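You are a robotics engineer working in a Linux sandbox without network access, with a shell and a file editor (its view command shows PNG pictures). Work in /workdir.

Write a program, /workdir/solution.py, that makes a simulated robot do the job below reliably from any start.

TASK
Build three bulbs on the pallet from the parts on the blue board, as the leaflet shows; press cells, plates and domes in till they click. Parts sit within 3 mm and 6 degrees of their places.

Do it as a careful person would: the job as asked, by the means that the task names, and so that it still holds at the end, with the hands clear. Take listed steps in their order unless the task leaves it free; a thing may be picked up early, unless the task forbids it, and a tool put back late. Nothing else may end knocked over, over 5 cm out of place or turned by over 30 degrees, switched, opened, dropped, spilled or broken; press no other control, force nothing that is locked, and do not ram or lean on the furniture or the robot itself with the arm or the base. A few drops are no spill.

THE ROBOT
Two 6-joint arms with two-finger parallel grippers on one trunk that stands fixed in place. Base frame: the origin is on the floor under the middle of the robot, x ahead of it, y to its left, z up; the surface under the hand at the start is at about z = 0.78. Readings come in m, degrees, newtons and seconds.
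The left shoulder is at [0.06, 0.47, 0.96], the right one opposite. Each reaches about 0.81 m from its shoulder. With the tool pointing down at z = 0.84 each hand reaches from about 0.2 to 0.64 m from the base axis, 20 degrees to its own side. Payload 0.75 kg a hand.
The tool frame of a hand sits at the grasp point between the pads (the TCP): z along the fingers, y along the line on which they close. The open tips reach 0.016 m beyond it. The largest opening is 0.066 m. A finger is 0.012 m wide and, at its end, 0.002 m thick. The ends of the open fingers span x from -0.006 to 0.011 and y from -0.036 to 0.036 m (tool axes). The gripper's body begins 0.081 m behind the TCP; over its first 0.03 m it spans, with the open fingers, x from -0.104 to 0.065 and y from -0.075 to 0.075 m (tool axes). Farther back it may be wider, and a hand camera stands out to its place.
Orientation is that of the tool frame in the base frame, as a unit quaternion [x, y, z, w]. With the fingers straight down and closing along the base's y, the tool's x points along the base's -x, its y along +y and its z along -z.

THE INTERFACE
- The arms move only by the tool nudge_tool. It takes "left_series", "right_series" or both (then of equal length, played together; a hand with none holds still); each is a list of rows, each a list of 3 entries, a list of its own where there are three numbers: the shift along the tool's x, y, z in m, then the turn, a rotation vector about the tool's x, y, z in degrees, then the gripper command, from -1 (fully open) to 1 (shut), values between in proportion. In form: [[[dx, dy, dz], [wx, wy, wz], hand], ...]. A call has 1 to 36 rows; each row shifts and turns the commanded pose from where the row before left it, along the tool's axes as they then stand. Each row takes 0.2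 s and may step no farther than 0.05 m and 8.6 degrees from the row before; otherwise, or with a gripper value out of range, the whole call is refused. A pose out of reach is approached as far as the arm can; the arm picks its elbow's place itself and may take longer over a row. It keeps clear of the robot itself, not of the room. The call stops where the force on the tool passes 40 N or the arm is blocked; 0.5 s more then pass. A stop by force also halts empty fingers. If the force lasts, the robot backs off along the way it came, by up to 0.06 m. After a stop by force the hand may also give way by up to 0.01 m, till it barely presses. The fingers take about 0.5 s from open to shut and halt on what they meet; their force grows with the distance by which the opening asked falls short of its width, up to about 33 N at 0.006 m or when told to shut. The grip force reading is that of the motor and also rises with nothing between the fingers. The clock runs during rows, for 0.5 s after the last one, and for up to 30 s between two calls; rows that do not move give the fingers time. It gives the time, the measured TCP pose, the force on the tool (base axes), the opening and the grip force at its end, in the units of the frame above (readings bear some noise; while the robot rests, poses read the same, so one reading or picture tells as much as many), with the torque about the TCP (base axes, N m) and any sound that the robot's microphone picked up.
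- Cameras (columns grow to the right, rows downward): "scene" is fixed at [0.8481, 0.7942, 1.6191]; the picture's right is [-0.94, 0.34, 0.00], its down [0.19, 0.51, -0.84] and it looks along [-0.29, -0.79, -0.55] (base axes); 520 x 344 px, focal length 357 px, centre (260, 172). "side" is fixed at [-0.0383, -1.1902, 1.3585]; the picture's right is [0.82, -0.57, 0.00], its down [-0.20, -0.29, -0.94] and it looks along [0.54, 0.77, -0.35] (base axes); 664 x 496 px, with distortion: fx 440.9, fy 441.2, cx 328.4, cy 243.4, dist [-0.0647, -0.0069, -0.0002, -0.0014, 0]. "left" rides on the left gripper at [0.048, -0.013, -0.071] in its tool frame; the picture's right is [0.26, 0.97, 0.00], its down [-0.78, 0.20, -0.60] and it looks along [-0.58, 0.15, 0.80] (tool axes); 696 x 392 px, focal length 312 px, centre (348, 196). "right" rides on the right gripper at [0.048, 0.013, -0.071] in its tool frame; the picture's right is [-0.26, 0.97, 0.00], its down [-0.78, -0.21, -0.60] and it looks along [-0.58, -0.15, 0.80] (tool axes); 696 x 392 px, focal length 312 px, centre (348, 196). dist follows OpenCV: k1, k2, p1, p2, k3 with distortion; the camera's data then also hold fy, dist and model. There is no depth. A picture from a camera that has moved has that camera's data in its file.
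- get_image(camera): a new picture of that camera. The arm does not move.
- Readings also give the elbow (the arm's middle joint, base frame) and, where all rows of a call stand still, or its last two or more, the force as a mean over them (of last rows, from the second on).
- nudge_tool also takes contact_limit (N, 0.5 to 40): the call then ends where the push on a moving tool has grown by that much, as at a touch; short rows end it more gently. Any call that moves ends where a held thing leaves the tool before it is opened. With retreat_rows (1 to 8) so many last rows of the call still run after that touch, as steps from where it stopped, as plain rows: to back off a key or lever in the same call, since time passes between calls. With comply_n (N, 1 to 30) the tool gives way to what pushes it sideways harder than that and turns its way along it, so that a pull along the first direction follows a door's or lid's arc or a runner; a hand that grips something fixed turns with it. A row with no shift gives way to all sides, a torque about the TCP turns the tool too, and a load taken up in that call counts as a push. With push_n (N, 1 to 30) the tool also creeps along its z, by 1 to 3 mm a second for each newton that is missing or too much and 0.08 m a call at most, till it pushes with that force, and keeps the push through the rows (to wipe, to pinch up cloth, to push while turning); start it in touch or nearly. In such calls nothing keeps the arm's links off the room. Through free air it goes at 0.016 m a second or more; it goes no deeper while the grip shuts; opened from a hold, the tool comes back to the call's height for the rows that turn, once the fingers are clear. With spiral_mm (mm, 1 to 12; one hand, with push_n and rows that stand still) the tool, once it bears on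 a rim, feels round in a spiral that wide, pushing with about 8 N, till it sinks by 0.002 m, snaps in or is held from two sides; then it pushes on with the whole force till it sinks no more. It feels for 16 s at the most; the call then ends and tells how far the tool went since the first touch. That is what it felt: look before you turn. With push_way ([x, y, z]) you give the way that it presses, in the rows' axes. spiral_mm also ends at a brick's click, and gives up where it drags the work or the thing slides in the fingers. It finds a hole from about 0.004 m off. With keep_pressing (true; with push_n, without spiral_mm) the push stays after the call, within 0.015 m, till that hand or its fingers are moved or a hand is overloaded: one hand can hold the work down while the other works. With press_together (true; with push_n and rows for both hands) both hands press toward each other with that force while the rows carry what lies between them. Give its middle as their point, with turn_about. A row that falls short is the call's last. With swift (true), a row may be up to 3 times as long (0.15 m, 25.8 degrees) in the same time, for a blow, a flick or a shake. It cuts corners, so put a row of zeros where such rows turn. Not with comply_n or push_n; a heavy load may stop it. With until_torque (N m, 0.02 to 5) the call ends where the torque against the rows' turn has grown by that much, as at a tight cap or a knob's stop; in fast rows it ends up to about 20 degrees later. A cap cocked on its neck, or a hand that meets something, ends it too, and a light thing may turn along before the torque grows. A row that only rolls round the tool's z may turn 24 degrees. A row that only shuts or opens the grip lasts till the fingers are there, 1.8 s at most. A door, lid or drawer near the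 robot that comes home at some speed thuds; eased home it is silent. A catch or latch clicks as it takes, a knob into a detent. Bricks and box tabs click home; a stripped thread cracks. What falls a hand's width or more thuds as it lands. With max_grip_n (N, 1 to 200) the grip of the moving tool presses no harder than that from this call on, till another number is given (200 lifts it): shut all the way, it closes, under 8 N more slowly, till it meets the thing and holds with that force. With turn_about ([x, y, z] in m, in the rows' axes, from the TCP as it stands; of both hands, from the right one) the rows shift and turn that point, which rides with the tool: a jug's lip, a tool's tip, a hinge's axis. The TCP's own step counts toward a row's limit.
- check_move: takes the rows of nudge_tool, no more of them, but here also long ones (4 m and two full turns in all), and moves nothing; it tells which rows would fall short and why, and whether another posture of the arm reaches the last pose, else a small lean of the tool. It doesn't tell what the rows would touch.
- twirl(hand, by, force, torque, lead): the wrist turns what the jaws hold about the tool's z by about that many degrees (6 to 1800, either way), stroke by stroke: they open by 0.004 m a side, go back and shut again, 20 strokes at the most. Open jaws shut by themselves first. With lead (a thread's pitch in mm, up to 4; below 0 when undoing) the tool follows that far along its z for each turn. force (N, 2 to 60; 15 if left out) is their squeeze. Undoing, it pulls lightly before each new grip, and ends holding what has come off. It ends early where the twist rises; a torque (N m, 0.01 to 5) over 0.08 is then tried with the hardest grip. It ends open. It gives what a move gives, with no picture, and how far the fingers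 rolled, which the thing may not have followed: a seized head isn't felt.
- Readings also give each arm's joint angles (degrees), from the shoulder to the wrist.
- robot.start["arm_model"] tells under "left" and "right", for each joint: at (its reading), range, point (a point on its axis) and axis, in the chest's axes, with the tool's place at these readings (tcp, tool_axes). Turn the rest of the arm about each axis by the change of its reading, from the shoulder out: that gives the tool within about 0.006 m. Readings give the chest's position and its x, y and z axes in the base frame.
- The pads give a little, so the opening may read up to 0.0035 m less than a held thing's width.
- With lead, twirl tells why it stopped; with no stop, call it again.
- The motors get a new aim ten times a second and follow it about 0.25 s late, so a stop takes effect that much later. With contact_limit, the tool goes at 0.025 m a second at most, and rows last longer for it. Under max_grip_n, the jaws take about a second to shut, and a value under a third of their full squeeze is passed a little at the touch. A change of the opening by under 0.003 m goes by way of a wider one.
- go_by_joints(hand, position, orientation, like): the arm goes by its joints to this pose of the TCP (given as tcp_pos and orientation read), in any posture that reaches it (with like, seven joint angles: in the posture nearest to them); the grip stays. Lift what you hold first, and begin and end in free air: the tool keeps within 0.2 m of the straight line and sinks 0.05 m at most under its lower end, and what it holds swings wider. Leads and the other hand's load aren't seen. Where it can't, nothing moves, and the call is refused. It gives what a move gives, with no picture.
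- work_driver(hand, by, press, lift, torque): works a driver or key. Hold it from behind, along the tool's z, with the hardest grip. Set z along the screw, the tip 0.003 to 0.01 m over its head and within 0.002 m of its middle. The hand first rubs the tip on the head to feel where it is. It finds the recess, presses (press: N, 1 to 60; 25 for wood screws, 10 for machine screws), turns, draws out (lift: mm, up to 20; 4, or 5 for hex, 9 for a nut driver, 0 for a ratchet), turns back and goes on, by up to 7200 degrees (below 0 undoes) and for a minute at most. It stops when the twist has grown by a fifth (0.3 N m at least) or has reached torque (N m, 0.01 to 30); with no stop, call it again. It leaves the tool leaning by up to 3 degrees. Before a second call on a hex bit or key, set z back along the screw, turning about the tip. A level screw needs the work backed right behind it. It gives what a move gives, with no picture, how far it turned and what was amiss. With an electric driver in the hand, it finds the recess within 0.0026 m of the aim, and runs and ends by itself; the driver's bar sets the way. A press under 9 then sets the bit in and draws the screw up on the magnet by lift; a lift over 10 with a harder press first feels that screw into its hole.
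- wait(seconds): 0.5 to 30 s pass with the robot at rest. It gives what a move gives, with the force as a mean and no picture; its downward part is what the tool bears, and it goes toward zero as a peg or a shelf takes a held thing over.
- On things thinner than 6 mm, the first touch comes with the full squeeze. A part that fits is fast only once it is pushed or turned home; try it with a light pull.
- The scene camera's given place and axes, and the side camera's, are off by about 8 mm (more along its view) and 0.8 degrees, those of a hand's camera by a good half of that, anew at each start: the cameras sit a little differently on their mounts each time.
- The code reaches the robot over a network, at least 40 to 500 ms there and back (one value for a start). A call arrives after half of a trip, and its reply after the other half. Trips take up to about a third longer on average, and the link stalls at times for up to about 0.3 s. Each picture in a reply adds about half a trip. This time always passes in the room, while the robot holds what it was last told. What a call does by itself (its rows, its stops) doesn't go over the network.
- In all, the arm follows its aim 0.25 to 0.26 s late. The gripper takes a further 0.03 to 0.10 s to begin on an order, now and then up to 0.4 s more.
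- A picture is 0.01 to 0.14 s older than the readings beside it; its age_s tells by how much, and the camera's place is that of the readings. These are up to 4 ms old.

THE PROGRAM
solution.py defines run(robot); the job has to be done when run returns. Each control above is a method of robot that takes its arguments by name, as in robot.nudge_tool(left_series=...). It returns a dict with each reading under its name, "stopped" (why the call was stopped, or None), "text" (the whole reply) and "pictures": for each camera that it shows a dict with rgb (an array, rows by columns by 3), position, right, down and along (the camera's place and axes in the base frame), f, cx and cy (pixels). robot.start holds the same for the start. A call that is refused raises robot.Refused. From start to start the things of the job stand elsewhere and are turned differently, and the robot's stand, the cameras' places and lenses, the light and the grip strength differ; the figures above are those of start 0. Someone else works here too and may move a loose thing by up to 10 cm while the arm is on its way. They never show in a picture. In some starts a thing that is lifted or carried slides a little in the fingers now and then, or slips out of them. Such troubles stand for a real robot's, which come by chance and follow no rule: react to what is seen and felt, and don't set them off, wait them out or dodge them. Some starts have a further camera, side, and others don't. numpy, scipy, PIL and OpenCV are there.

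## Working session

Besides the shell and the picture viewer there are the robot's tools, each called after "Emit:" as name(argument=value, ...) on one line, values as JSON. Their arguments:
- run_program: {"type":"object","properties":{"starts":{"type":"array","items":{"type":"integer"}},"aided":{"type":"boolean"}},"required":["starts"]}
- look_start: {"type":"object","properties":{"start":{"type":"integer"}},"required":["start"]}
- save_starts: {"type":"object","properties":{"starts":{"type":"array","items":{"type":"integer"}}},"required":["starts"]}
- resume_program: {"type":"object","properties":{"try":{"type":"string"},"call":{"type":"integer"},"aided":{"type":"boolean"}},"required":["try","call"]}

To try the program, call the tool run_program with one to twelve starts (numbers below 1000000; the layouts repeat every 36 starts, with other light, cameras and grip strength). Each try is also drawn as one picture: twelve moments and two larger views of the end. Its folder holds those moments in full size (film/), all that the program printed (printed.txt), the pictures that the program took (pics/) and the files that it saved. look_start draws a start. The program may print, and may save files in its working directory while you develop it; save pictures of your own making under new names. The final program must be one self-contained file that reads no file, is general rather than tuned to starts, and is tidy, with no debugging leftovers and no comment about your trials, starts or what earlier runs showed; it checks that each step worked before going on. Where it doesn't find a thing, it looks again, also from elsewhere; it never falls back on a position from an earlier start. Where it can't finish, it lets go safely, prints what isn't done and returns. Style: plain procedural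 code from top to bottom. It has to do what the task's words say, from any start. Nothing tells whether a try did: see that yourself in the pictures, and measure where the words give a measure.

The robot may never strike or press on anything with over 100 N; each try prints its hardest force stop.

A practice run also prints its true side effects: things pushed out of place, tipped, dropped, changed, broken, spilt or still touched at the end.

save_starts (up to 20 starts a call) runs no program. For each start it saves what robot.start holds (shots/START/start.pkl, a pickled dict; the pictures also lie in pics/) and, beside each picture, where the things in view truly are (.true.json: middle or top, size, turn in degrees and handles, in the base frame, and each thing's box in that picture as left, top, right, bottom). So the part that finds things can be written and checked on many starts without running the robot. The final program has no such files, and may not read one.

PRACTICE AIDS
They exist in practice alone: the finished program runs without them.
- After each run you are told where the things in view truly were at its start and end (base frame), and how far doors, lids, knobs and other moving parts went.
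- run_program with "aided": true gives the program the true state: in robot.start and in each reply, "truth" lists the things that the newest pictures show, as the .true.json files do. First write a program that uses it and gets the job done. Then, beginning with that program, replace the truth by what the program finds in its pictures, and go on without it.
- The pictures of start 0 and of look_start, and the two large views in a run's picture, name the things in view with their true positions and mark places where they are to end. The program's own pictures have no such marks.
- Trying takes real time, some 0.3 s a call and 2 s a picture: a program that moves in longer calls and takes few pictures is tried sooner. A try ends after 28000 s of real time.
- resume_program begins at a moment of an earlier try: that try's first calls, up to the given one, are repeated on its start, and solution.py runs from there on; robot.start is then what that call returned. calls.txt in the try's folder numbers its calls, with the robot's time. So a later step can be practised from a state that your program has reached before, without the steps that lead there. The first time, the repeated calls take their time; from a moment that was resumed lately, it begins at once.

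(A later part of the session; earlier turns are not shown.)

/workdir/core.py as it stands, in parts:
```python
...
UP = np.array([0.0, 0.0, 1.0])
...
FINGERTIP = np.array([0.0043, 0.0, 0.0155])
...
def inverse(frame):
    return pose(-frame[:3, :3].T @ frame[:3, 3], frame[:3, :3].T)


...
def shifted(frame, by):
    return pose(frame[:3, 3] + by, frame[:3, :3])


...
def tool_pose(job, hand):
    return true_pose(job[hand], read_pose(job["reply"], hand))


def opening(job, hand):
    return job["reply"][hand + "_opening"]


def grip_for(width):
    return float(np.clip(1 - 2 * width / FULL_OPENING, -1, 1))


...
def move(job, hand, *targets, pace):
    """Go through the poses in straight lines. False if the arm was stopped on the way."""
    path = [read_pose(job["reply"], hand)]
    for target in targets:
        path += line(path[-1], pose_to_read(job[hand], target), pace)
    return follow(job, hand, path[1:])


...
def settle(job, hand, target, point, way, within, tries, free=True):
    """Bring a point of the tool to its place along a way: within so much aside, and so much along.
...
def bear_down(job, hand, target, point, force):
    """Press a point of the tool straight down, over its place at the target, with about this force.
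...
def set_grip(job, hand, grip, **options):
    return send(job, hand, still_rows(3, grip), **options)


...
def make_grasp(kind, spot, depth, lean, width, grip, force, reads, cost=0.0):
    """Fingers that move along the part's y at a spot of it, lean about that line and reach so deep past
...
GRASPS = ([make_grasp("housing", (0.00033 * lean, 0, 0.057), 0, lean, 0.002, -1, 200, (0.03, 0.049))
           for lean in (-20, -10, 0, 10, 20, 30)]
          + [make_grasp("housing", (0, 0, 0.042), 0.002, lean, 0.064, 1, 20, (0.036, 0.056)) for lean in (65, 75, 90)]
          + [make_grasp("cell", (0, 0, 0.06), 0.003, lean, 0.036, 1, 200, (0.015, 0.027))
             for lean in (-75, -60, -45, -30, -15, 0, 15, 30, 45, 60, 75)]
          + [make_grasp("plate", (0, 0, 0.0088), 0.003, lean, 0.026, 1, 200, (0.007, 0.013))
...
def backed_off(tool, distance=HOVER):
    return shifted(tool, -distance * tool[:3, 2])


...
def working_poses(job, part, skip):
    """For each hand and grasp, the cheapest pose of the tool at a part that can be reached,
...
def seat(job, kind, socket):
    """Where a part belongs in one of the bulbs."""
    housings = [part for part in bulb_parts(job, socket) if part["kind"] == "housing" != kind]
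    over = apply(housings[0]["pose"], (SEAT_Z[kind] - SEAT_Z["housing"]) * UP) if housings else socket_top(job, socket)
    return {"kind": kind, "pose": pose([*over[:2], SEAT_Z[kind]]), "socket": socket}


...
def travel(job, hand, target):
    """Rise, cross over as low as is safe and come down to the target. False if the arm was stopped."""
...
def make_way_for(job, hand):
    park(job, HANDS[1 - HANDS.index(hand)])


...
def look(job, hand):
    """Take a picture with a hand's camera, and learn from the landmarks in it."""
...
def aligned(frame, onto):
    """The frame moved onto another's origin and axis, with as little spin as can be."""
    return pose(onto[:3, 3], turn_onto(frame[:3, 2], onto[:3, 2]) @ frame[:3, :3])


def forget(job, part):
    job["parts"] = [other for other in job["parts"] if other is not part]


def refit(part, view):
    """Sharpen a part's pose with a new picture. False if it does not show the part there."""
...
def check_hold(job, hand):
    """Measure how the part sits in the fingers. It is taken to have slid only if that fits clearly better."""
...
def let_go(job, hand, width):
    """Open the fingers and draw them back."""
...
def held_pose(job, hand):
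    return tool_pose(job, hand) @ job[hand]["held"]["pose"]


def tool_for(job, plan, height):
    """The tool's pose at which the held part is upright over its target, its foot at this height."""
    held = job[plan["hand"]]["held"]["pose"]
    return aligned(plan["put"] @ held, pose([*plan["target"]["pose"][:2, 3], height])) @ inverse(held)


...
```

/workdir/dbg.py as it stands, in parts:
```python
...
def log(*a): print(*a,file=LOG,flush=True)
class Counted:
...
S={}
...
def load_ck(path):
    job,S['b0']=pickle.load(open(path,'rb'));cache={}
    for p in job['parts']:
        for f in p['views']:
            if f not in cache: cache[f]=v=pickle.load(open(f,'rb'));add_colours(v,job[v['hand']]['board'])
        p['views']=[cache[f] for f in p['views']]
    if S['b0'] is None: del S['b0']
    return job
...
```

```bash
cd /workdir && cat src/6_do.py src/7_run.py dbg.py off.py bench.py lg build.sh
```

```text
# ---------------------------------------------------------------- picking up

def aligned(frame, onto):
    """The frame moved onto another's origin and axis, with as little spin as can be."""
    return pose(onto[:3, 3], turn_onto(frame[:3, 2], onto[:3, 2]) @ frame[:3, :3])


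def forget(job, part):
    job["parts"] = [other for other in job["parts"] if other is not part]


def refit(part, view):
    """Sharpen a part's pose with a new picture. False if it does not show the part there."""
    fits = [fit_part(part["kind"], part["pose"], [view], reaches, (0.004, 0.004, 0.003, 5, 5, 5))
            for reaches in ((16, 12, 8, 5, 3, 2, 2), (5, 3, 2, 2))]
    fit = max(fits, key=merit)
    if merit(fit) < 0.55:
        return False
    views = [view] + (part.get("views", [])[:5] if np.linalg.norm(middle(fit) - middle(part)) < 0.003 else [])
    part.update(level_on_pad(fit_part(part["kind"], fit["pose"], views, (3, 2, 2), (0.002, 0.002, 0.002, 3, 3, 3))),
                views=views)
    return True


def is_holding(job, hand):
    low, high = job[hand]["held"]["grasp"]["reads"]
    return low < opening(job, hand) < high


def check_hold(job, hand):
    """Measure how the part sits in the fingers. It is taken to have slid only if that fits clearly better."""
    held = job[hand]["held"]
    view = dict(look(job, hand), frame=job[hand]["mount"])
    swing = 0.5 if held["kind"] == "dome" else 6
    fits = [fit_part(held["kind"], held["pose"], [view], reaches, (shift, 0.0007, shift, swing, swing, swing),
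                     held["grasp"]["spot"])
            for shift, reaches in ((0.001, (4, 3, 2, 2)), (0.003, (12, 8, 5, 3, 2, 2)), (0.006, (30, 20, 12, 7, 4, 2, 2)))]
    fit = held["fit"] = max(fits, key=lambda fit: merit(fit) + 0.08 * (fit is fits[0]))
    if merit(fit) > 0.4:
        held["pose"] = fit["pose"]


def let_go(job, hand, width):
    """Open the fingers and draw them back."""
    job[hand]["held"] = None
    set_grip(job, hand, grip_for(width))
    tool = tool_pose(job, hand)
    clear = shifted(backed_off(tool, 0.01), 0.01 * UP)
    move(job, hand, clear, shifted(backed_off(clear, 0.025), 0.015 * UP), pace=0.008)


def pick_up(job, plan):
    """Look at the part once more, grip it and lift it. True if it is then in the hand."""
    hand, grasp, part = plan["hand"], plan["grasp"], plan["part"]
    job[hand]["grip"] = grip_for(grasp["width"])
    planned = plan["pick"] @ inverse(grasp["tool"])
    if not travel(job, hand, backed_off(plan["pick"])) or not refit(part, look(job, hand)):
        job["in doubt"] = True
        return False
    frame = aligned(planned, part["pose"])
    if np.linalg.norm(apply(frame, grasp["spot"]) - apply(planned, grasp["spot"])) > 0.008:
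        return False
    tool = frame @ grasp["tool"]
    if settle(job, hand, tool, FINGERTIP, tool[:3, 2], (0.0013, 0.0015), 9):
        set_grip(job, hand, grasp["grip"], max_grip_n=grasp["force"])
        tool = tool_pose(job, hand)
        job[hand]["held"] = {"kind": part["kind"], "pose": inverse(tool) @ frame, "grasp": grasp}
        if is_holding(job, hand) and move(job, hand, shifted(tool, 0.04 * UP), pace=0.007) and is_holding(job, hand):
            forget(job, part)
            check_hold(job, hand)
            return True
    let_go(job, hand, grasp["width"])
    job["in doubt"] = True
    return False


# ---------------------------------------------------------------- putting down

RIM_Z = SEAT_Z["housing"] + SHAPES["housing"]["height"]
# How high each part's foot is when it has just been lined up with its seat, and where it can be pressed.
LINED_UP_Z = {"housing": 0.826, "cell": 0.826, "plate": 0.888, "dome": 0.889}
PRESS_HEIGHT = {"cell": 0.073, "plate": 0.015, "dome": 0.04}


def held_pose(job, hand):
    return tool_pose(job, hand) @ job[hand]["held"]["pose"]


def tool_for(job, plan, height):
    """The tool's pose at which the held part is upright over its target, its foot at this height."""
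    held = job[plan["hand"]]["held"]["pose"]
    return aligned(plan["put"] @ held, pose([*plan["target"]["pose"][:2, 3], height])) @ inverse(held)


def lower(job, plan, height, within, tries, free=True):
    hand = plan["hand"]
    return settle(job, hand, tool_for(job, plan, height), job[hand]["held"]["pose"][:3, 3], -UP, within, tries, free)


def feel_in(job, hand):
    """Let the held part feel its way into its seat, in a small spiral."""
    way = (tool_pose(job, hand)[:3, :3].T @ -UP).tolist()
    send(job, hand, still_rows(8, job[hand]["grip"]), push_n=3, push_way=way, spiral_mm=4)


def press(job, hand, target, point, forces):
    """Press a point of the tool down to its place at the target, harder and harder, till something clicks."""
    clicks = job["clicks"]
    for force in forces:
        if (not bear_down(job, hand, target, point, force) or job["clicks"] > clicks
                or miss_at(job, hand, target, point)[2] > 0.004):
            break


def bring_over(job, plan):
    """Carry the part to just above its target, and measure its hold again there. False if that fails."""
    hand, target = plan["hand"], plan["target"]
    height = BOARD_Z if "socket" not in target else SOCKETS[0][2] if target["kind"] == "housing" else RIM_Z
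    if not travel(job, hand, tool_for(job, plan, height + 0.02)) or not is_holding(job, hand):
        return False
    check_hold(job, hand)
    return True


def put_in(job, plan, attempt):
    """Lower the held part to its target; press a plate or a dome till it clicks. True if it may be let go."""
    hand, kind, clicks = plan["hand"], plan["target"]["kind"], job["clicks"]
    if "socket" not in plan["target"]:
        lower(job, plan, BOARD_Z + 0.004, (0.002, 0.002), 6)
        lower(job, plan, BOARD_Z - 0.0005, (0.003, 0.001), 3, free=False)
        return held_pose(job, hand)[2, 3] < BOARD_Z + 0.004
    if kind == "cell":
        return lower(job, plan, LINED_UP_Z[kind], (0.002, 0.002), 9)
    if kind == "housing":
        lower(job, plan, LINED_UP_Z[kind], (0.0012, 0.002), 8)
        feel_in(job, hand)
        return held_pose(job, hand)[2, 3] < SEAT_Z[kind] + 0.003
    lower(job, plan, LINED_UP_Z[kind], (0.0008, 0.0016), 10)
    if attempt % 2:
        feel_in(job, hand)
    else:
        lower(job, plan, SEAT_Z[kind] + 0.002, (0.003, 0.002), 1, free=False)
    if job["clicks"] == clicks and is_holding(job, hand):
        press(job, hand, tool_for(job, plan, SEAT_Z[kind]), job[hand]["held"]["pose"][:3, 3], (2, 3, 5, 8, 11))
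    return job["clicks"] > clicks


def is_in_seat(part, seat_pose):
    miss = part["pose"][:3, 3] - seat_pose[:3, 3]
    return np.linalg.norm(miss[:2]) < 0.003 and abs(miss[2]) < 0.004 and tilt(part["pose"]) < 5


def put_down(job, plan):
    """Put the held part at its target, let go and see where it has come to rest."""
    hand, target, clicks = plan["hand"], plan["target"], job["clicks"]
    for attempt in range(4):
        if not is_holding(job, hand) or bring_over(job, plan) and put_in(job, plan, attempt):
            break
    lost = not is_holding(job, hand)
    part = dict(target, pose=aligned(held_pose(job, hand), target["pose"]))
    let_go(job, hand, opening(job, hand) + 0.007 if target["kind"] == "cell" and not lost else plan["grasp"]["width"])
    part["home"] = job["clicks"] > clicks
    if lost and not part["home"]:
        job["in doubt"] = True
        return
    job["parts"].append(part)
    if "socket" not in part or part["kind"] == "housing":
        seen = refit(part, look(job, hand))
        part["home"] = seen and is_in_seat(part, target["pose"])
        if not part["home"]:
            part.pop("socket", None)
        job["in doubt"] |= not seen


def press_home(job, part):
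    """Press on a part's top with shut fingers. If it does not click, it counts as loose again."""
    top = shifted(seat(job, part["kind"], part["socket"])["pose"], PRESS_HEIGHT[part["kind"]] * UP)
    poses = working_poses(job, {"kind": "press", "pose": shifted(top, 0.006 * UP)}, bulb_parts(job, part["socket"]))
    clicks = job["clicks"]
    if poses:
        (hand, _), (_, tool) = min(poses.items(), key=lambda item: item[1][0] + GRASPS[item[0][1]]["cost"])
        make_way_for(job, hand)
        job[hand]["grip"] = 1.0
        if travel(job, hand, shifted(tool, 0.02 * UP)):
            settle(job, hand, tool, FINGERTIP, -UP, (0.0015, 0.002), 6)
            press(job, hand, shifted(tool, -0.006 * UP), FINGERTIP, (2, 3, 5, 8, 12, 16))
            move(job, hand, shifted(tool, 0.03 * UP), pace=0.01)
    part["home"] = job["clicks"] > clicks
    if not part["home"]:
        del part["socket"]
        job["in doubt"] = True
# ---------------------------------------------------------------- the job

def open_sockets(job, kind):
    return [socket for socket in range(3) if all(part["socket"] != socket for part in seated(job, kind))]


def step(job):
    """Do the next thing that is to be done. False if there is none."""
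    for part in seated(job):
        if not part["home"]:
            press_home(job, part)
            return True
    kind = next((kind for kind in KINDS if open_sockets(job, kind)), None)
    if kind is None:
        return False
    plan = None
    if not job["in doubt"] and loose(job, kind):
        plan = plan_rescue(job, kind) or plan_move(job, loose(job, kind), open_sockets(job, kind))
    if plan is None:
        survey(job)
        job["surveys"] += 1
        return job["surveys"] < 3
    make_way_for(job, plan["hand"])
    if pick_up(job, plan):
        job["surveys"] = 0
        put_down(job, plan)
    return True


def run(robot):
    job = set_up(robot)
    for _ in range(36):
        if not step(job):
            break
    for hand in HANDS:
        park(job, hand)
"""development harness: logs, checkpoints and truth comparison round core.py"""
import core,pickle,time,sys,os
from core import *
np.set_printoptions(precision=1,suppress=True,linewidth=170,floatmode='fixed')
NAMES={'white housing':'housing','wired cell':'cell','light plate':'plate','opal dome':'dome'}
LOG=open('log.txt','w')
def log(*a): print(*a,file=LOG,flush=True)
class Counted:
    def __init__(s,robot,n=0): s.r=robot;s.n=n;s.start=robot.start;s.truth=robot.start.get('truth');s.Refused=robot.Refused;s.pics=0;s.t=0
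    def __getattr__(s,k):
        f=getattr(s.r,k)
        def g(**a):
            r=f(**a);s.n+=1;s.t=r.get('t',s.t)
            if k=='get_image': s.truth=r.get('truth');s.pics+=1;jumps(s.truth,r)
            if r.get('stopped') or r.get('heard'): log('      call',s.n,k,{q:v for q,v in a.items() if 'series' not in q and q!='push_way'},'stopped:',r.get('stopped'),'heard:',r.get('heard'))
            return r
        return g
S={}
def jumps(T,r):
    seen=S.setdefault('seen',{})
    for t in T or []:
        if 'centre' not in t or 'b0' not in S or not (t['name'] in NAMES or t['name'] in('bulb pallet','blue kit board','bulb leaflet')): continue
        c=np.array(t['centre'])-S['b0'];L=seen.setdefault(t['name'],[]);job=S.get('job')
        if job and any(job[h]['held'] and np.linalg.norm(tool_pose(job,h)[:3,3]-c)<.075 for h in HANDS): continue
        if not any(np.linalg.norm(c-d)<(.006 if t['name'] in NAMES else .0025) for d in L):
            L.append(c)
            if job and not (t['name'] in NAMES and np.hypot(*(np.array(SOCKETS)-c)[:,:2].T).min()<.003): log('      NEW',t['name'],c*1000,'tilt',t['tilt'],'yaw',t['yaw'])
def truth_of(job,part):
    T=job['robot'].truth
    if not T or 'b0' not in S: return ''
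    m=middle(part) if part['kind']!='cell' else apply(part['pose'],UP*.037)
    L=[t for t in T if NAMES.get(t['name'])==part['kind']]
    if not L: return 'no truth'
    t=min(L,key=lambda t:np.linalg.norm(np.array(t['centre'])-S['b0']-m))
    return 'err %s tilt %.1f/%d foot %.0f'%((m-(np.array(t['centre'])-S['b0']))*1000,tilt(part['pose']),t['tilt'],t['foot_top_z'][0]*1000)
def wrap(name):
    def deco(f):
        old=getattr(core,name)
        setattr(core,name,lambda *a,**k:f(old,*a,**k))
    return deco
def strip(o):
    if isinstance(o,dict): return {k:strip(v) for k,v in o.items() if k not in('robot','shares','white','blue','clear')} if 'rgb' not in o or 'frame' not in o else S.setdefault('vc',{}).setdefault(id(o),(o,{k:v for k,v in o.items() if k not in('shares','white','blue','clear')}))[1]
    if isinstance(o,list): return [strip(v) for v in o]
    return o
def checkpoint(job):
    n=job['robot'].n;j=strip({k:v for k,v in job.items() if k!='reply'});j['reply']={k:v for k,v in job['reply'].items() if k!='pictures'}
    pool=S.setdefault('pool',{})
    for p in j['parts']:
        ids=[]
        for v in p.get('views',[]):
            if 'file' not in v: v['file']=os.path.abspath('view_%d_%d.pkl'%(n,len(pool)));pool[v['file']]=1;pickle.dump(v,open(v['file'],'wb'))
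            ids.append(v['file'])
        p['views']=ids
    pickle.dump((j,S.get('b0')),open('ck_%d.pkl'%n,'wb'))
def load_ck(path):
    job,S['b0']=pickle.load(open(path,'rb'));cache={}
    for p in job['parts']:
        for f in p['views']:
            if f not in cache: cache[f]=v=pickle.load(open(f,'rb'));add_colours(v,job[v['hand']]['board'])
        p['views']=[cache[f] for f in p['views']]
    if S['b0'] is None: del S['b0']
    return job
@wrap('step')
def _(old,job):
    checkpoint(job);log('STEP call',job['robot'].n,'t %.0f'%job['robot'].t,'cpu %.0f'%time.process_time());S['job']=job
    return old(job)
@wrap('take_stock')
def _(old,job,views):
    old(job,views);S['job']=job
    log('stock',' | '.join('%s %s t%.0f m%.2f'%(p['kind'][0],(middle(p)[:2]*1000).round().astype(int),tilt(p['pose']),merit(p)) for p in job['parts'] if 'socket' not in p))
    for name,L in S.get('seen',{}).items():
        for c in L if name in NAMES and 'first' not in S else []:
            if not any(p['kind']==NAMES[name] and np.linalg.norm(middle(p)-c)<.012 for p in job['parts']): log('  MISSED',name,c*1000)
    S['first']=1
@wrap('pick_up')
def _(old,job,plan):
    g=plan['grasp'];t=plan['target']
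    log('  PLAN',plan['hand'],g['kind'],'w%.0f lean %d cost %.1f'%(g['width']*1000,g['lean'],plan['cost']),'from',plan['part']['pose'][:3,3]*1000,'t%.0f'%tilt(plan['part']['pose']),'to',t.get('socket',t['pose'][:3,3]*1000),'wrist',np.array(posture(job[plan['hand']],plan['pick']))*[1000,1,1,1],np.array(posture(job[plan['hand']],plan['put']))*[1000,1,1,1])
    r=old(job,plan);log('  picked',r);return r
@wrap('look')
def _(old,job,hand):
    e=tool_pose(job,hand);v=old(job,hand);S['last']=v
    log('    look pic',job['robot'].pics,'call',job['robot'].n,'marks',v.get('fit'),'shift',step_between(e,tool_pose(job,hand))[:3]*1000);return v
@wrap('refit')
def _(old,part,view,*a,**k):
    p=part['pose'];r=old(part,view,*a,**k)
    log('    refit',part['kind'],r,'merit %.2f'%(merit(part) if 'support' in part else 0),'moved',step_between(p,aligned(p,part['pose']))*[1000,1000,1000,1,1,1],'foot',part['pose'][:3,3]*1000,truth_of(S['job'],part));return r
@wrap('check_hold')
def _(old,job,hand):
    h=job[hand]['held'];p=h['pose'];r=old(job,hand);w=dict(h,pose=held_pose(job,hand))
    log('    hold pic %d merit %.2f seen %d open %.1f'%(job['robot'].pics,merit(h['fit']),h['fit']['seen'],opening(job,hand)*1000),'moved',step_between(p,aligned(p,h['pose']))*[1000,1000,1000,1,1,1],truth_of(job,w));return r
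@wrap('settle')
def _(old,job,hand,target,point,*a,**k):
    n=job['robot'].n;S['trace']=[miss_at(job,hand,target,point)];r=old(job,hand,target,point,*a,**k)
    R=turn([0,0,outward(job[hand],target[:3,3])]);log('    trace',' '.join('%.1f,%.1f,%.1f'%tuple(m[:3]@R*1000) for m in S['trace']))
    log('    settle',r,job['robot'].n-n,'calls miss',miss_at(job,hand,target,point)*[1000,1000,1000,1,1,1],'z %.1f'%(apply(tool_pose(job,hand),point)[2]*1000));return r
@wrap('advance')
def _(old,job,hand,target,point,*a,**k):
    r=old(job,hand,target,point,*a,**k);S.setdefault('trace',[]).append(miss_at(job,hand,target,point));return r
@wrap('feel_in')
def _(old,job,hand):
    a=held_pose(job,hand);r=old(job,hand);R=turn([0,0,outward(job[hand],a[:3,3])])
    log('    spiral went',(held_pose(job,hand)-a)[:3,3]@R*1000,'z %.1f'%(held_pose(job,hand)[2,3]*1000),'F',job['reply'][hand+'_ft_force']);return r
@wrap('bear_down')
def _(old,job,hand,target,point,force):
    r=old(job,hand,target,point,force);R=turn([0,0,outward(job[hand],tool_pose(job,hand)[:3,3])])
    log('    bear',force,'miss',miss_at(job,hand,target,point)[:3]@R*1000,'F',np.array(job['reply'][hand+'_ft_force'])@R);return r
@wrap('put_in')
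def _(old,job,plan,attempt):
    r=old(job,plan,attempt);log('  PUT',plan['target']['kind'],'attempt',attempt,r);return r
@wrap('press_home')
def _(old,job,part):
    old(job,part);log('  PRESS',part['kind'],part['home'])
@wrap('survey')
def _(old,job):
    log('  SURVEY');old(job)
@wrap('calibrate')
def _(old,arm,views):
    r=old(arm,views);log('  calibrate',r,arm['errors'][:6]);return r
@wrap('set_grip')
def _(old,job,hand,grip,**k):
    r=old(job,hand,grip,**k)
    if k: log('    grip %.1f'%(opening(job,hand)*1000))
    return r
def summary(job):
    print('END',' '.join('%s%d'%(k[0],sum(bool(p.get('home')) for p in seated(job,k))) for k in KINDS),'calls',job['robot'].n,'t %.0f cpu %.0f'%(job['robot'].t,time.process_time()))
def run(robot,resume=None,steps=None):
    if steps:
        st=core.step;c=iter(range(99));core.step=lambda job:st(job) if next(c)<steps else checkpoint(job) or log('STOP call',job['robot'].n)
    T=robot.start.get('truth')
    if T and not resume: S['b0']=np.array([t for t in T if t['name']=='blue kit board'][0]['centre'][:2]+[0]);jumps(T,None);log('board',S['b0']*1000)
    if resume:
        job=load_ck('/workdir/runs/%s/ck_%d.pkl'%resume);job['robot']=Counted(robot,resume[1]);S['job']=job
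        core.set_up=lambda r:job
    try: core.run(Counted(robot))
    finally:
        if 'job' in S: summary(S['job'])
"""offline helpers: rebuild views from a run's pictures"""
import sys,pickle,glob,os,json
os.chdir('/workdir/v');sys.path.insert(0,'/workdir')
import dbg,core,geo
from core import *
from PIL import Image
np.set_printoptions(precision=1,suppress=True,linewidth=170,floatmode='fixed')
def rundir(r): return glob.glob('/workdir/runs/%s'%r)[0]
def ck(r,n): return dbg.load_ck('%s/ck_%d.pkl'%(rundir(r),n))
def view_of(job,r,num,width=.066):
    f=glob.glob('%s/pics/%03d_*.png'%(rundir(r),num))[0];hand=f[:-4].split('_')[-1];arm=job[hand]
    pic=json.load(open(f[:-4]+'.json'));pic['rgb']=np.array(Image.open(f).convert('RGB'))
    v=make_view(pic,None);v.update(hand=hand,width=width,read=picture_pose(pic)@inverse(arm['read_mount']))
    v.update(frame=camera_pose(arm,v),free=free_of_fingers(v,arm['mount'],width));add_colours(v,arm['board']);return v
def draw(v,parts,s=3,crop=None,r=.055,size=400):
    im=cv2.resize(v['rgb'],None,fx=s,fy=s,interpolation=cv2.INTER_CUBIC)
    for p in parts:
        P,_=outline(p['kind'],apply(inverse(p['pose']),v['frame'][:3,3]))
        for u in (project(v,apply(p['pose'],P))+.5)*s-.5: cv2.circle(im,tuple(int(round(a)) for a in u),max(1,s-1),(255,0,0),-1)
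    if crop is not None:
        u=project(v,crop)*s;R=int(r*v['f']/((crop-v['frame'][:3,3])@v['frame'][:3,2])*s)
        im=cv2.resize(cv2.getRectSubPix(im,(2*R,2*R),(float(u[0]),float(u[1]))),(size,size),interpolation=cv2.INTER_AREA)
    return im
def pic(job,r,k,width=.066):
    """k-th picture (1-based) of a run"""
    f=sorted(glob.glob('%s/pics/*.png'%rundir(r)),key=lambda f:int(os.path.basename(f).split('_')[0]))
    f=[g for g in f if int(os.path.basename(g).split('_')[0])>0]
    return view_of(job,r,int(os.path.basename(f[k-1]).split('_')[0]),width)
def pics(job,r,a,b): return [pic(job,r,k) for k in range(a,b+1)]
def crops(V,c,parts=(),r=.05,size=200):
    out=[]
    for v in V:
        u=project(v,c)
        if 0<u[0]<696 and 0<u[1]<392 and sample(v['free'],u[None])[0]: out.append(draw(v,parts,2,c,r,size))
    return out
"""detection benchmark over the surveys of whole runs: python3 bench.py 031"""
from off import *
import time,re
from multiprocessing import Pool
def cases(prefix):
    out=[]
    for d in sorted(glob.glob('/workdir/runs/%s_*'%prefix)):
        if not os.path.exists(d+'/log.txt'): continue
        L=open(d+'/log.txt').read().split('\n');r=os.path.basename(d);idx=None;pend=None;first=True
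        for l in L:
            if 'SURVEY' in l: idx=[]
            m=re.search(r'look pic (\d+)',l)
            if m and idx is not None: idx.append(int(m[1]))
            if l.startswith('stock'): pend=idx if not first else 'first';idx=None;first=False
            m=re.match(r'STEP call (\d+)',l)
            if m and pend: out.append((r,int(m[1]),pend));pend=None
    return out
def load(case):
    r,n,idx=case;job=ck(r,n)
    if idx=='first':
        F=sorted(glob.glob(rundir(r)+'/pics/*.png'),key=lambda f:int(os.path.basename(f).split('_')[0]));F=[f for f in F if int(os.path.basename(f).split('_')[0])>0]
        k=(n-2)//2 ;hands=[f[:-4].split('_')[-1] for f in F];nl=hands.index('right')
        m=re.search(r'look pic (\d+)',open(rundir(r)+'/log.txt').read());k=int(m[1])-1
        idx=[i for i in range(1,k) if i!=nl]
    return job,[pic(job,r,i) for i in idx]
def one(case):
    job,V=load(case);t=time.process_time();old=[p for p in job['parts'] if 'socket' not in p]
    job['parts']=seated(job);dbg.S['first']=1;take_stock(job,V);new=[p for p in job['parts'] if 'socket' not in p]
    f=lambda A,B:' '.join('%s%s t%.0f m%.2f'%(p['kind'][0],(middle(p)[:2]*1000).round().astype(int),tilt(p['pose']),merit(p)) for p in A if not any(q['kind']==p['kind'] and np.linalg.norm(middle(p)-middle(q))<.004 for q in B))
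    return '%s/%d views %d parts %d %.0fs minmerit %.2f'%(case[0],case[1],len(V),len(job['parts']),time.process_time()-t,min(map(merit,new),default=9))+(' LOST '+f(old,new) if f(old,new) else '')+(' GAINED '+f(new,old) if f(new,old) else '')
if __name__=='__main__':
    cv2.setNumThreads(1)
    C=[c for p in sys.argv[1:] for c in cases(p)]
    for o in Pool(2).imap(one,C): print(o)
#!/bin/bash
# lg RUN_start [from [to]] : short log between call numbers
awk -v a=${2:-0} -v b=${3:-9999} '/^STEP/{n=$3} n>=a&&n<=b' /workdir/runs/$1/log.txt | grep -vE "${X:-look pic|trace}" | cut -c1-${W:-190}
#!/bin/sh
cd /workdir; python3 - <<'P'
import glob
open('core.py','w').write('\n\n\n'.join(open(f).read().strip('\n') for f in sorted(glob.glob('src/*.py')))+'\n')
P
```

View /workdir/start0/pics/000_scene.png

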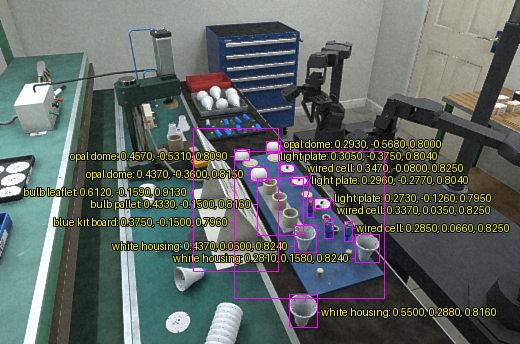

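```bash
cd /workdir && cat > exp2.py <<'E'
import dbg,core
from dbg import log,S,Counted,load_ck,truth_of
from core import *
def tf(job,plan,h,aside): return shifted(tool_for(job,plan,h),[*aside,0])
def tap(job,plan,aside,force=3):
    hand=plan['hand'];pt=job[hand]['held']['pose'][:3,3]
    ok=core.settle(job,hand,tf(job,plan,.826,aside),pt,-UP,(.0008,.0015),6)
    zs=[]
    for k in range(5):
        bear_down(job,hand,tf(job,plan,.813,aside),pt,force)
        f=held_pose(job,hand)[:3,3]-plan['target']['pose'][:3,3];zs.append(f*1000)
        if k and zs[-2][2]-zs[-1][2]<.5: break
    log('   TAP aim',np.array(aside)*1000,'->',' '.join(str(z) for z in zs),'open %.1f'%(opening(job,hand)*1000),'F',job['reply'][hand+'_ft_force'])
    return f[2]<.004
def run(robot):
    job=load_ck('/workdir/runs/027_start0/ck_144.pkl');job['robot']=Counted(robot,144);S['job']=job
    job.setdefault('clicks',0)
    part=[p for p in job['parts'] if p['kind']=='housing' and p.get('socket')==0][0]
    for h,lean,mode in ((57,20,'full'),(50,20,'full'),(50,20,'max12'),(50,30,'pos'),(45,10,'max12')):
        g=make_grasp('housing',(np.tan(np.radians(lean))*(.066-h/1000)+.001*lean/10*0.5,0,h/1000),0,lean,.002,-1,200,(.02,.062))
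        core.GRASPS[:]=[g]
        tgt=seat(job,'housing',0);part['pose']=tgt['pose'];W=working_poses(job,tgt,[part]);(hand,_),(c,tool)=min(W.items(),key=lambda i:i[1][0])
        log('=====',h,lean,mode,hand,c)
        plan=dict(hand=hand,grasp=g,part=part,pick=tool,put=tool,target=tgt)
        make_way_for(job,hand);job[hand]['grip']=grip_for(.002)
        travel(job,hand,backed_off(tool));core.refit(part,core.look(job,hand))
        frame=aligned(tool@inverse(g['tool']),part['pose']);tool=frame@g['tool']
        core.settle(job,hand,tool,FINGERTIP,tool[:3,2],(.0013,.0015),9)
        set_grip(job,hand,-1,max_grip_n=12 if mode=='max12' else 200);set_grip(job,hand,-1)
        rd=lambda:'%.1f/%.0fN'%(opening(job,hand)*1000,job['reply'][hand+'_finger_force'])
        log('  spread',rd())
        if mode=='pos': set_grip(job,hand,grip_for(opening(job,hand)+.0025));log('  eased',rd())
        tool=tool_pose(job,hand);job[hand]['held']=dict(kind='housing',pose=inverse(tool)@frame,grasp=g);forget(job,part)
        move(job,hand,shifted(tool,.05*UP),pace=.007);log('  lifted',rd());core.check_hold(job,hand)
        for k in range(2): job['reply']=job['robot'].wait(seconds=10);log('  wait',rd())
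        core.check_hold(job,hand)
        for aside in [(.0025,0),(0,.0025),(-.0025,0),(0,-.0025),(0,0),(.001,.001),(-.001,.001),(-.001,-.001),(.001,-.001)]:
            r=tap(job,plan,aside)
            if r and np.hypot(*aside)<.002: break
            move(job,hand,tf(job,plan,.832,aside),pace=.005)
        core.check_hold(job,hand)
        let_go(job,hand,.002);job['parts'].append(part);part['views']=[];core.refit(part,core.look(job,hand))
        if not r: break
E
cat > solution.py <<'E'
import sys; sys.path.insert(0,'/workdir')
import exp2
def run(robot): exp2.run(robot)
E
./build.sh; python3 -c "
import os;os.chdir('v')
import sys;sys.path.insert(0,'/workdir')
import exp2
j=exp2.load_ck('/workdir/runs/027_start0/ck_144.pkl');print(j.keys(),[(p['kind'],p.get('socket')) for p in j['parts']])"
```

```text
dict_keys(['clicks', 'sense', 'parts', 'pallet', 'leaflet', 'left', 'right', 'reply']) [('cell', None), ('cell', None), ('cell', None), ('plate', None), ('plate', None), ('plate', None), ('dome', None), ('dome', None), ('dome', None), ('housing', 0), ('housing', 1), ('housing', 2)]
```

Emit:
resume_program(try="027_start0", call=144, aided=true)

```text
start 0: the program ran to its end; ended at 589 s after 204 calls; force stops 0; side effects: none; picture: runs/032_start0/film.png
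truly, at the start (base frame, m): white housing middle [0.437, 0.06, 0.824], turned -90.0 degrees; white housing middle [0.55, 0.288, 0.816], turned -24.0 degrees; white housing middle [0.281, 0.158, 0.824], turned -33.0 degrees; wired cell middle [0.337, 0.035, 0.825], turned -16.0 degrees; light plate middle [0.273, -0.126, 0.795], turned 72.0 degrees; opal dome middle [0.437, -0.36, 0.815], turned -90.0 degrees; wired cell middle [0.285, 0.066, 0.825], turned -5.0 degrees; light plate middle [0.296, -0.277, 0.804], turned 16.0 degrees; opal dome middle [0.457, -0.531, 0.809], turned -35.0 degrees; wired cell middle [0.347, -0.08, 0.825], turned 59.0 degrees; light plate middle [0.305, -0.375, 0.804], turned 50.0 degrees; opal dome middle [0.293, -0.568, 0.8], turned 93.0 degrees; bulb pallet middle [0.433, -0.15, 0.816], turned -90.0 degrees; blue kit board middle [0.375, -0.15, 0.796], turned -90.0 degrees; bulb leaflet middle [0.612, -0.159, 0.913], turned -91.0 degrees
truly, at the end (base frame, m): white housing middle [0.433, -0.246, 0.849], turned -135.0 degrees; white housing middle [0.433, -0.056, 0.849], turned -93.0 degrees; white housing middle [0.433, -0.151, 0.849], turned -93.0 degrees; wired cell middle [0.337, 0.035, 0.825], turned -16.0 degrees; light plate middle [0.273, -0.126, 0.795], turned 72.0 degrees; opal dome middle [0.437, -0.36, 0.815], turned -90.0 degrees; wired cell middle [0.285, 0.066, 0.825], turned -5.0 degrees; light plate middle [0.296, -0.277, 0.804], turned 16.0 degrees; opal dome middle [0.457, -0.532, 0.808], turned -35.0 degrees; wired cell middle [0.347, -0.08, 0.825], turned 59.0 degrees; light plate middle [0.305, -0.375, 0.804], turned 50.0 degrees; opal dome middle [0.293, -0.568, 0.8], turned 93.0 degrees; bulb pallet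 middle [0.433, -0.151, 0.816], turned -90.0 degrees; blue kit board middle [0.375, -0.15, 0.796], turned -90.0 degrees; bulb leaflet middle [0.612, -0.159, 0.913], turned -91.0 degrees; battery middle [0.776, 0.059, 0.798], turned 155.0 degrees
truly, parts that move: green press button slides from 0 (shut) to 5 (open) mm: -0 at the start, -0 to -0 on the way, -0 at the end
```

```bash
cd /workdir && grep -vE "look pic|trace|settle|bear " runs/032_start0/log.txt | cut -c1-230
```

```text
===== 57 20 full right 0.1985196435129077
      NEW wired cell [-38.0 185.0 825.0] tilt 0 yaw -16.0
      NEW light plate [-102.0   24.0  795.0] tilt 0 yaw 72.0
      NEW opal dome [  62.0 -210.0  815.0] tilt 0 yaw -90.0
      NEW wired cell [-90.0 216.0 825.0] tilt 0 yaw -5.0
      NEW light plate [ -79.0 -127.0  804.0] tilt 0 yaw 16.0
      NEW opal dome [  82.0 -382.0  809.0] tilt 19 yaw -35.0
      NEW wired cell [-28.0  70.0 825.0] tilt 0 yaw 59.0
      NEW light plate [ -70.0 -225.0  804.0] tilt 0 yaw 50.0
      NEW opal dome [ -82.0 -418.0  800.0] tilt 0 yaw 93.0
      NEW bulb pallet [ 58.0  -1.0 816.0] tilt 0 yaw -90.0
      NEW blue kit board [  0.0   0.0 796.0] tilt 0 yaw -90.0
      NEW bulb leaflet [237.0  -9.0 913.0] tilt 0 yaw -91.0
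    refit housing True merit 0.86 moved [ 0.0  0.2  0.5  0.2 -0.2  0.0] foot [ 58.0  95.2 813.5] err [-0.1  0.1  0.5] tilt 0.3/0 foot 813
    grip 39.6
  spread 39.6/0N
  lifted 39.9/0N
    hold pic 2 merit 0.71 seen 195 open 39.9 moved [-0.7 -0.1 -0.2 -0.1  0.3  0.0] err [0.3 0.6 0.9] tilt 0.2/0 foot 863
  wait 41.1/0N
  wait 41.7/0N
    hold pic 3 merit 0.65 seen 194 open 41.7 moved [-0.6  0.3  1.3 -0.3 -1.1  0.1] err [0.0 1.1 0.4] tilt 2.0/2 foot 867
   TAP aim [2.5 0.0] -> [ 2.1 -0.1 10.1] [2.0 1.0 9.9] open 42.3 F [0.9, -0.3, 8.4]
   TAP aim [0.0 2.5] -> [-2.6  1.4 11.4] [-2.6  1.3 10.4] [-2.5  1.4 10.4] open 42.6 F [-0.4, 0.2, 6.4]
   TAP aim [-2.5  0.0] -> [-3.2 -0.4 10.6] [-2.1 -0.9  8.3] [-2.2 -1.3  6.5] [-2.3 -1.1  5.5] [-2.3 -1.0  5.0] open 42.9 F [1.6, 0.1, 2.7]
   TAP aim [ 0.0 -2.5] -> [-2.7 -2.2  9.4] [-2.6 -2.0  7.0] [-2.3 -2.0  5.1] [-1.9 -1.9  3.8] [-1.6 -1.4  2.8] open 43.2 F [1.8, 1.7, 8.3]
   TAP aim [0 0] -> [-3.3 -0.6 10.1] [-2.7 -1.5  3.9] [-1.9 -0.3  3.1] [-1.6  0.1  3.1] open 43.5 F [0.9, 0.5, 10.4]
    hold pic 4 merit 0.54 seen 187 open 43.5 moved [-0.2 -0.6  0.4  0.4 -1.1 -0.1] err [-1.2  0.5  1.7] tilt 0.8/2 foot 812
    refit housing True merit 0.92 moved [ 1.0  0.7 -0.0  0.3 -0.3  0.0] foot [ 59.0  95.9 813.5] err [0.7 0.6 0.5] tilt 0.8/0 foot 813
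===== 50 20 full right 0.1985158509317561
    refit housing True merit 0.89 moved [ 0.8  0.5  0.5  0.3 -0.4  0.0] foot [ 58.8  95.5 813.5] err [0.5 0.3 0.4] tilt 0.5/0 foot 813
    grip 30.9
  spread 30.9/0N
  lifted 31.2/0N
    hold pic 7 merit 0.69 seen 173 open 31.2 moved [-0.8  0.1 -0.6 -0.2  0.6  0.1] err [0.9 1.6 1.0] tilt 0.4/1 foot 862
  wait 32.4/0N
  wait 33.3/0N
    hold pic 8 merit 0.69 seen 180 open 33.3 moved [ 1.2  0.5  0.9 -0.4  0.3  0.2] err [-0.1  0.8  0.5] tilt 1.0/1 foot 867
   TAP aim [2.5 0.0] -> [-0.1 -0.4  7.1] [-0.0 -0.7  2.8] [0.8 0.2 1.7] [0.9 0.7 1.9] open 34.5 F [-2.3, -2.3, 6.6]
   TAP aim [0.0 2.5] -> [-0.7  2.1 10.7] [-0.5  2.4 10.8] open 35.1 F [2.5, 1.5, 7.7]
   TAP aim [-2.5  0.0] -> [-1.6 -0.6 11.0] [-1.6 -0.4 11.0] open 35.7 F [2.9, 2.3, 9.0]
   TAP aim [ 0.0 -2.5] -> [-1.2 -2.1 11.5] [-1.0 -2.0 11.0] [-1.1 -1.8  9.5] [-1.6 -2.0  7.8] [-1.3 -2.2  7.1] open 36.3 F [2.3, 1.4, 2.5]
   TAP aim [0 0] -> [-2.0 -2.1  7.8] [-2.0 -1.9  4.6] [-1.5 -1.4  4.0] [-1.3 -1.1  4.0] open 36.9 F [0.0, 0.1, 7.8]
    hold pic 9 merit 0.63 seen 179 open 36.9 moved [-1.6  0.0  2.7 -0.2 -3.0  0.1] err [0.4 0.5 0.9] tilt 2.5/2 foot 812
    refit housing True merit 0.93 moved [-0.5  0.2  0.0  0.1  0.1  0.0] foot [ 58.3  95.7 813.5] err [0.1 0.5 0.4] tilt 0.5/0 foot 813
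===== 50 20 max12 right 0.1985132945217411
    refit housing True merit 0.93 moved [ 0.2  0.7  0.6  0.3 -0.3  0.0] foot [ 58.2  95.7 813.6] err [-0.0  0.4  0.6] tilt 0.4/0 foot 813
    grip 30.9
  spread 30.9/0N
  lifted 31.2/0N
    hold pic 12 merit 0.65 seen 177 open 31.2 moved [-1.5 -0.2 -0.2  0.3 -0.9 -0.1] err [0.8 1.6 0.4] tilt 0.7/1 foot 858
  wait 32.1/0N
  wait 33.0/0N
    hold pic 13 merit 0.72 seen 183 open 33.0 moved [ 1.1  0.4  0.9 -0.2  0.4  0.1] err [0.2 1.0 1.2] tilt 1.0/1 foot 864
   TAP aim [2.5 0.0] -> [ 0.9 -0.3  9.0] [ 0.4 -0.3  5.2] [ 1.0 -0.4  2.9] [ 1.3 -0.4  1.8] [ 1.3 -0.4  1.9] open 34.2 F [-2.6, -2.2, 5.8]
   TAP aim [0.0 2.5] -> [-1.4  1.4 10.9] [-1.1  1.8 10.9] open 34.8 F [-0.8, -0.9, 6.8]
   TAP aim [-2.5  0.0] -> [-2.4 -0.3 11.3] [-2.2 -0.3 11.2] open 35.7 F [2.3, 1.9, 6.3]
   TAP aim [ 0.0 -2.5] -> [-1.3 -2.5 11.2] [-1.1 -2.5 10.5] [-1.6 -2.5  8.1] [-1.4 -2.6  6.8] [-1.4 -2.4  5.7] open 36.3 F [2.2, 1.3, 2.8]
   TAP aim [0 0] -> [-0.9  0.1 11.2] [ 0.3  0.3 11.2] open 36.6 F [-1.6, -2.7, 6.3]
   TAP aim [1.0 1.0] -> [ 0.0  0.4 11.4] [ 0.3  0.6 11.4] open 36.9 F [-2.3, -3.0, 8.1]
   TAP aim [-1.0  1.0] -> [-0.2  0.6 11.6] [-0.1  0.8 11.6] open 37.2 F [0.4, -0.6, 7.8]
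   TAP aim [-1.0 -1.0] -> [-2.2 -1.8  7.9] [-2.1 -1.7  6.7] [-2.0 -1.6  6.3] open 37.5 F [3.1, 3.1, 2.1]
   TAP aim [ 1.0 -1.0] -> [-2.1 -2.7  8.6] [-1.3 -2.1  5.7] [-1.1 -2.1  5.2] open 38.1 F [-1.6, -1.0, 6.9]
    hold pic 14 merit 0.74 seen 160 open 38.1 moved [-2.8  0.3  4.4 -0.4 -4.1  0.1] err [1.0 1.8 0.4] tilt 3.9/4 foot 825
    refit housing True merit 1.01 moved [ 0.8 -0.0 -0.4  0.5 -0.3  0.0] foot [ 58.9  95.6 813.2] err [0.5 1.1 0.2] tilt 1.0/0 foot 813
```

```bash
cd /workdir && python3 - <<'E'
s=open('exp2.py').read()
s=s.replace("((57,20,'full'),(50,20,'full'),(50,20,'max12'),(50,30,'pos'),(45,10,'max12'))","((53,20,.002),(53,20,.001),(53,30,.0015),(53,0,.0015))")
s=s.replace("set_grip(job,hand,-1,max_grip_n=12 if mode=='max12' else 200);set_grip(job,hand,-1)","set_grip(job,hand,-1,max_grip_n=200)")
s=s.replace("if mode=='pos': set_grip(job,hand,grip_for(opening(job,hand)+.0025))","if 1: set_grip(job,hand,grip_for(opening(job,hand)+mode))")
s=s.replace("(.0025,0),(0,.0025),(-.0025,0),(0,-.0025)","(.002,0),(0,.002),(-.002,0),(0,-.002)").replace("np.hypot(*aside)<.002","np.hypot(*aside)<.0019")
open('exp2.py','w').write(s)
E
```

```text
(no output)
```

Emit:
resume_program(try="027_start0", call=144, aided=true)

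```text
start 0: the program ran to its end; ended at 709 s after 271 calls; force stops 0; side effects: none; picture: runs/033_start0/film.png
truly, at the start (base frame, m): white housing middle [0.437, 0.06, 0.824], turned -90.0 degrees; white housing middle [0.55, 0.288, 0.816], turned -24.0 degrees; white housing middle [0.281, 0.158, 0.824], turned -33.0 degrees; wired cell middle [0.337, 0.035, 0.825], turned -16.0 degrees; light plate middle [0.273, -0.126, 0.795], turned 72.0 degrees; opal dome middle [0.437, -0.36, 0.815], turned -90.0 degrees; wired cell middle [0.285, 0.066, 0.825], turned -5.0 degrees; light plate middle [0.296, -0.277, 0.804], turned 16.0 degrees; opal dome middle [0.457, -0.531, 0.809], turned -35.0 degrees; wired cell middle [0.347, -0.08, 0.825], turned 59.0 degrees; light plate middle [0.305, -0.375, 0.804], turned 50.0 degrees; opal dome middle [0.293, -0.568, 0.8], turned 93.0 degrees; bulb pallet middle [0.433, -0.15, 0.816], turned -90.0 degrees; blue kit board middle [0.375, -0.15, 0.796], turned -90.0 degrees; bulb leaflet middle [0.612, -0.159, 0.913], turned -91.0 degrees
truly, at the end (base frame, m): white housing middle [0.433, -0.246, 0.849], turned -135.0 degrees; white housing middle [0.433, -0.056, 0.849], turned -95.0 degrees; white housing middle [0.433, -0.151, 0.849], turned -93.0 degrees; wired cell middle [0.337, 0.035, 0.825], turned -16.0 degrees; light plate middle [0.273, -0.126, 0.795], turned 72.0 degrees; opal dome middle [0.437, -0.36, 0.815], turned -90.0 degrees; wired cell middle [0.285, 0.066, 0.825], turned -5.0 degrees; light plate middle [0.296, -0.277, 0.804], turned 16.0 degrees; opal dome middle [0.457, -0.532, 0.808], turned -35.0 degrees; wired cell middle [0.347, -0.08, 0.825], turned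 59.0 degrees; light plate middle [0.305, -0.375, 0.804], turned 50.0 degrees; opal dome middle [0.293, -0.568, 0.8], turned 93.0 degrees; bulb pallet middle [0.433, -0.151, 0.816], turned -90.0 degrees; blue kit board middle [0.375, -0.15, 0.796], turned -90.0 degrees; bulb leaflet middle [0.612, -0.159, 0.913], turned -91.0 degrees; battery middle [0.776, 0.059, 0.798], turned 155.0 degrees
truly, parts that move: green press button slides from 0 (shut) to 5 (open) mm: -0 at the start, -0 to -0 on the way, -0 at the end
```

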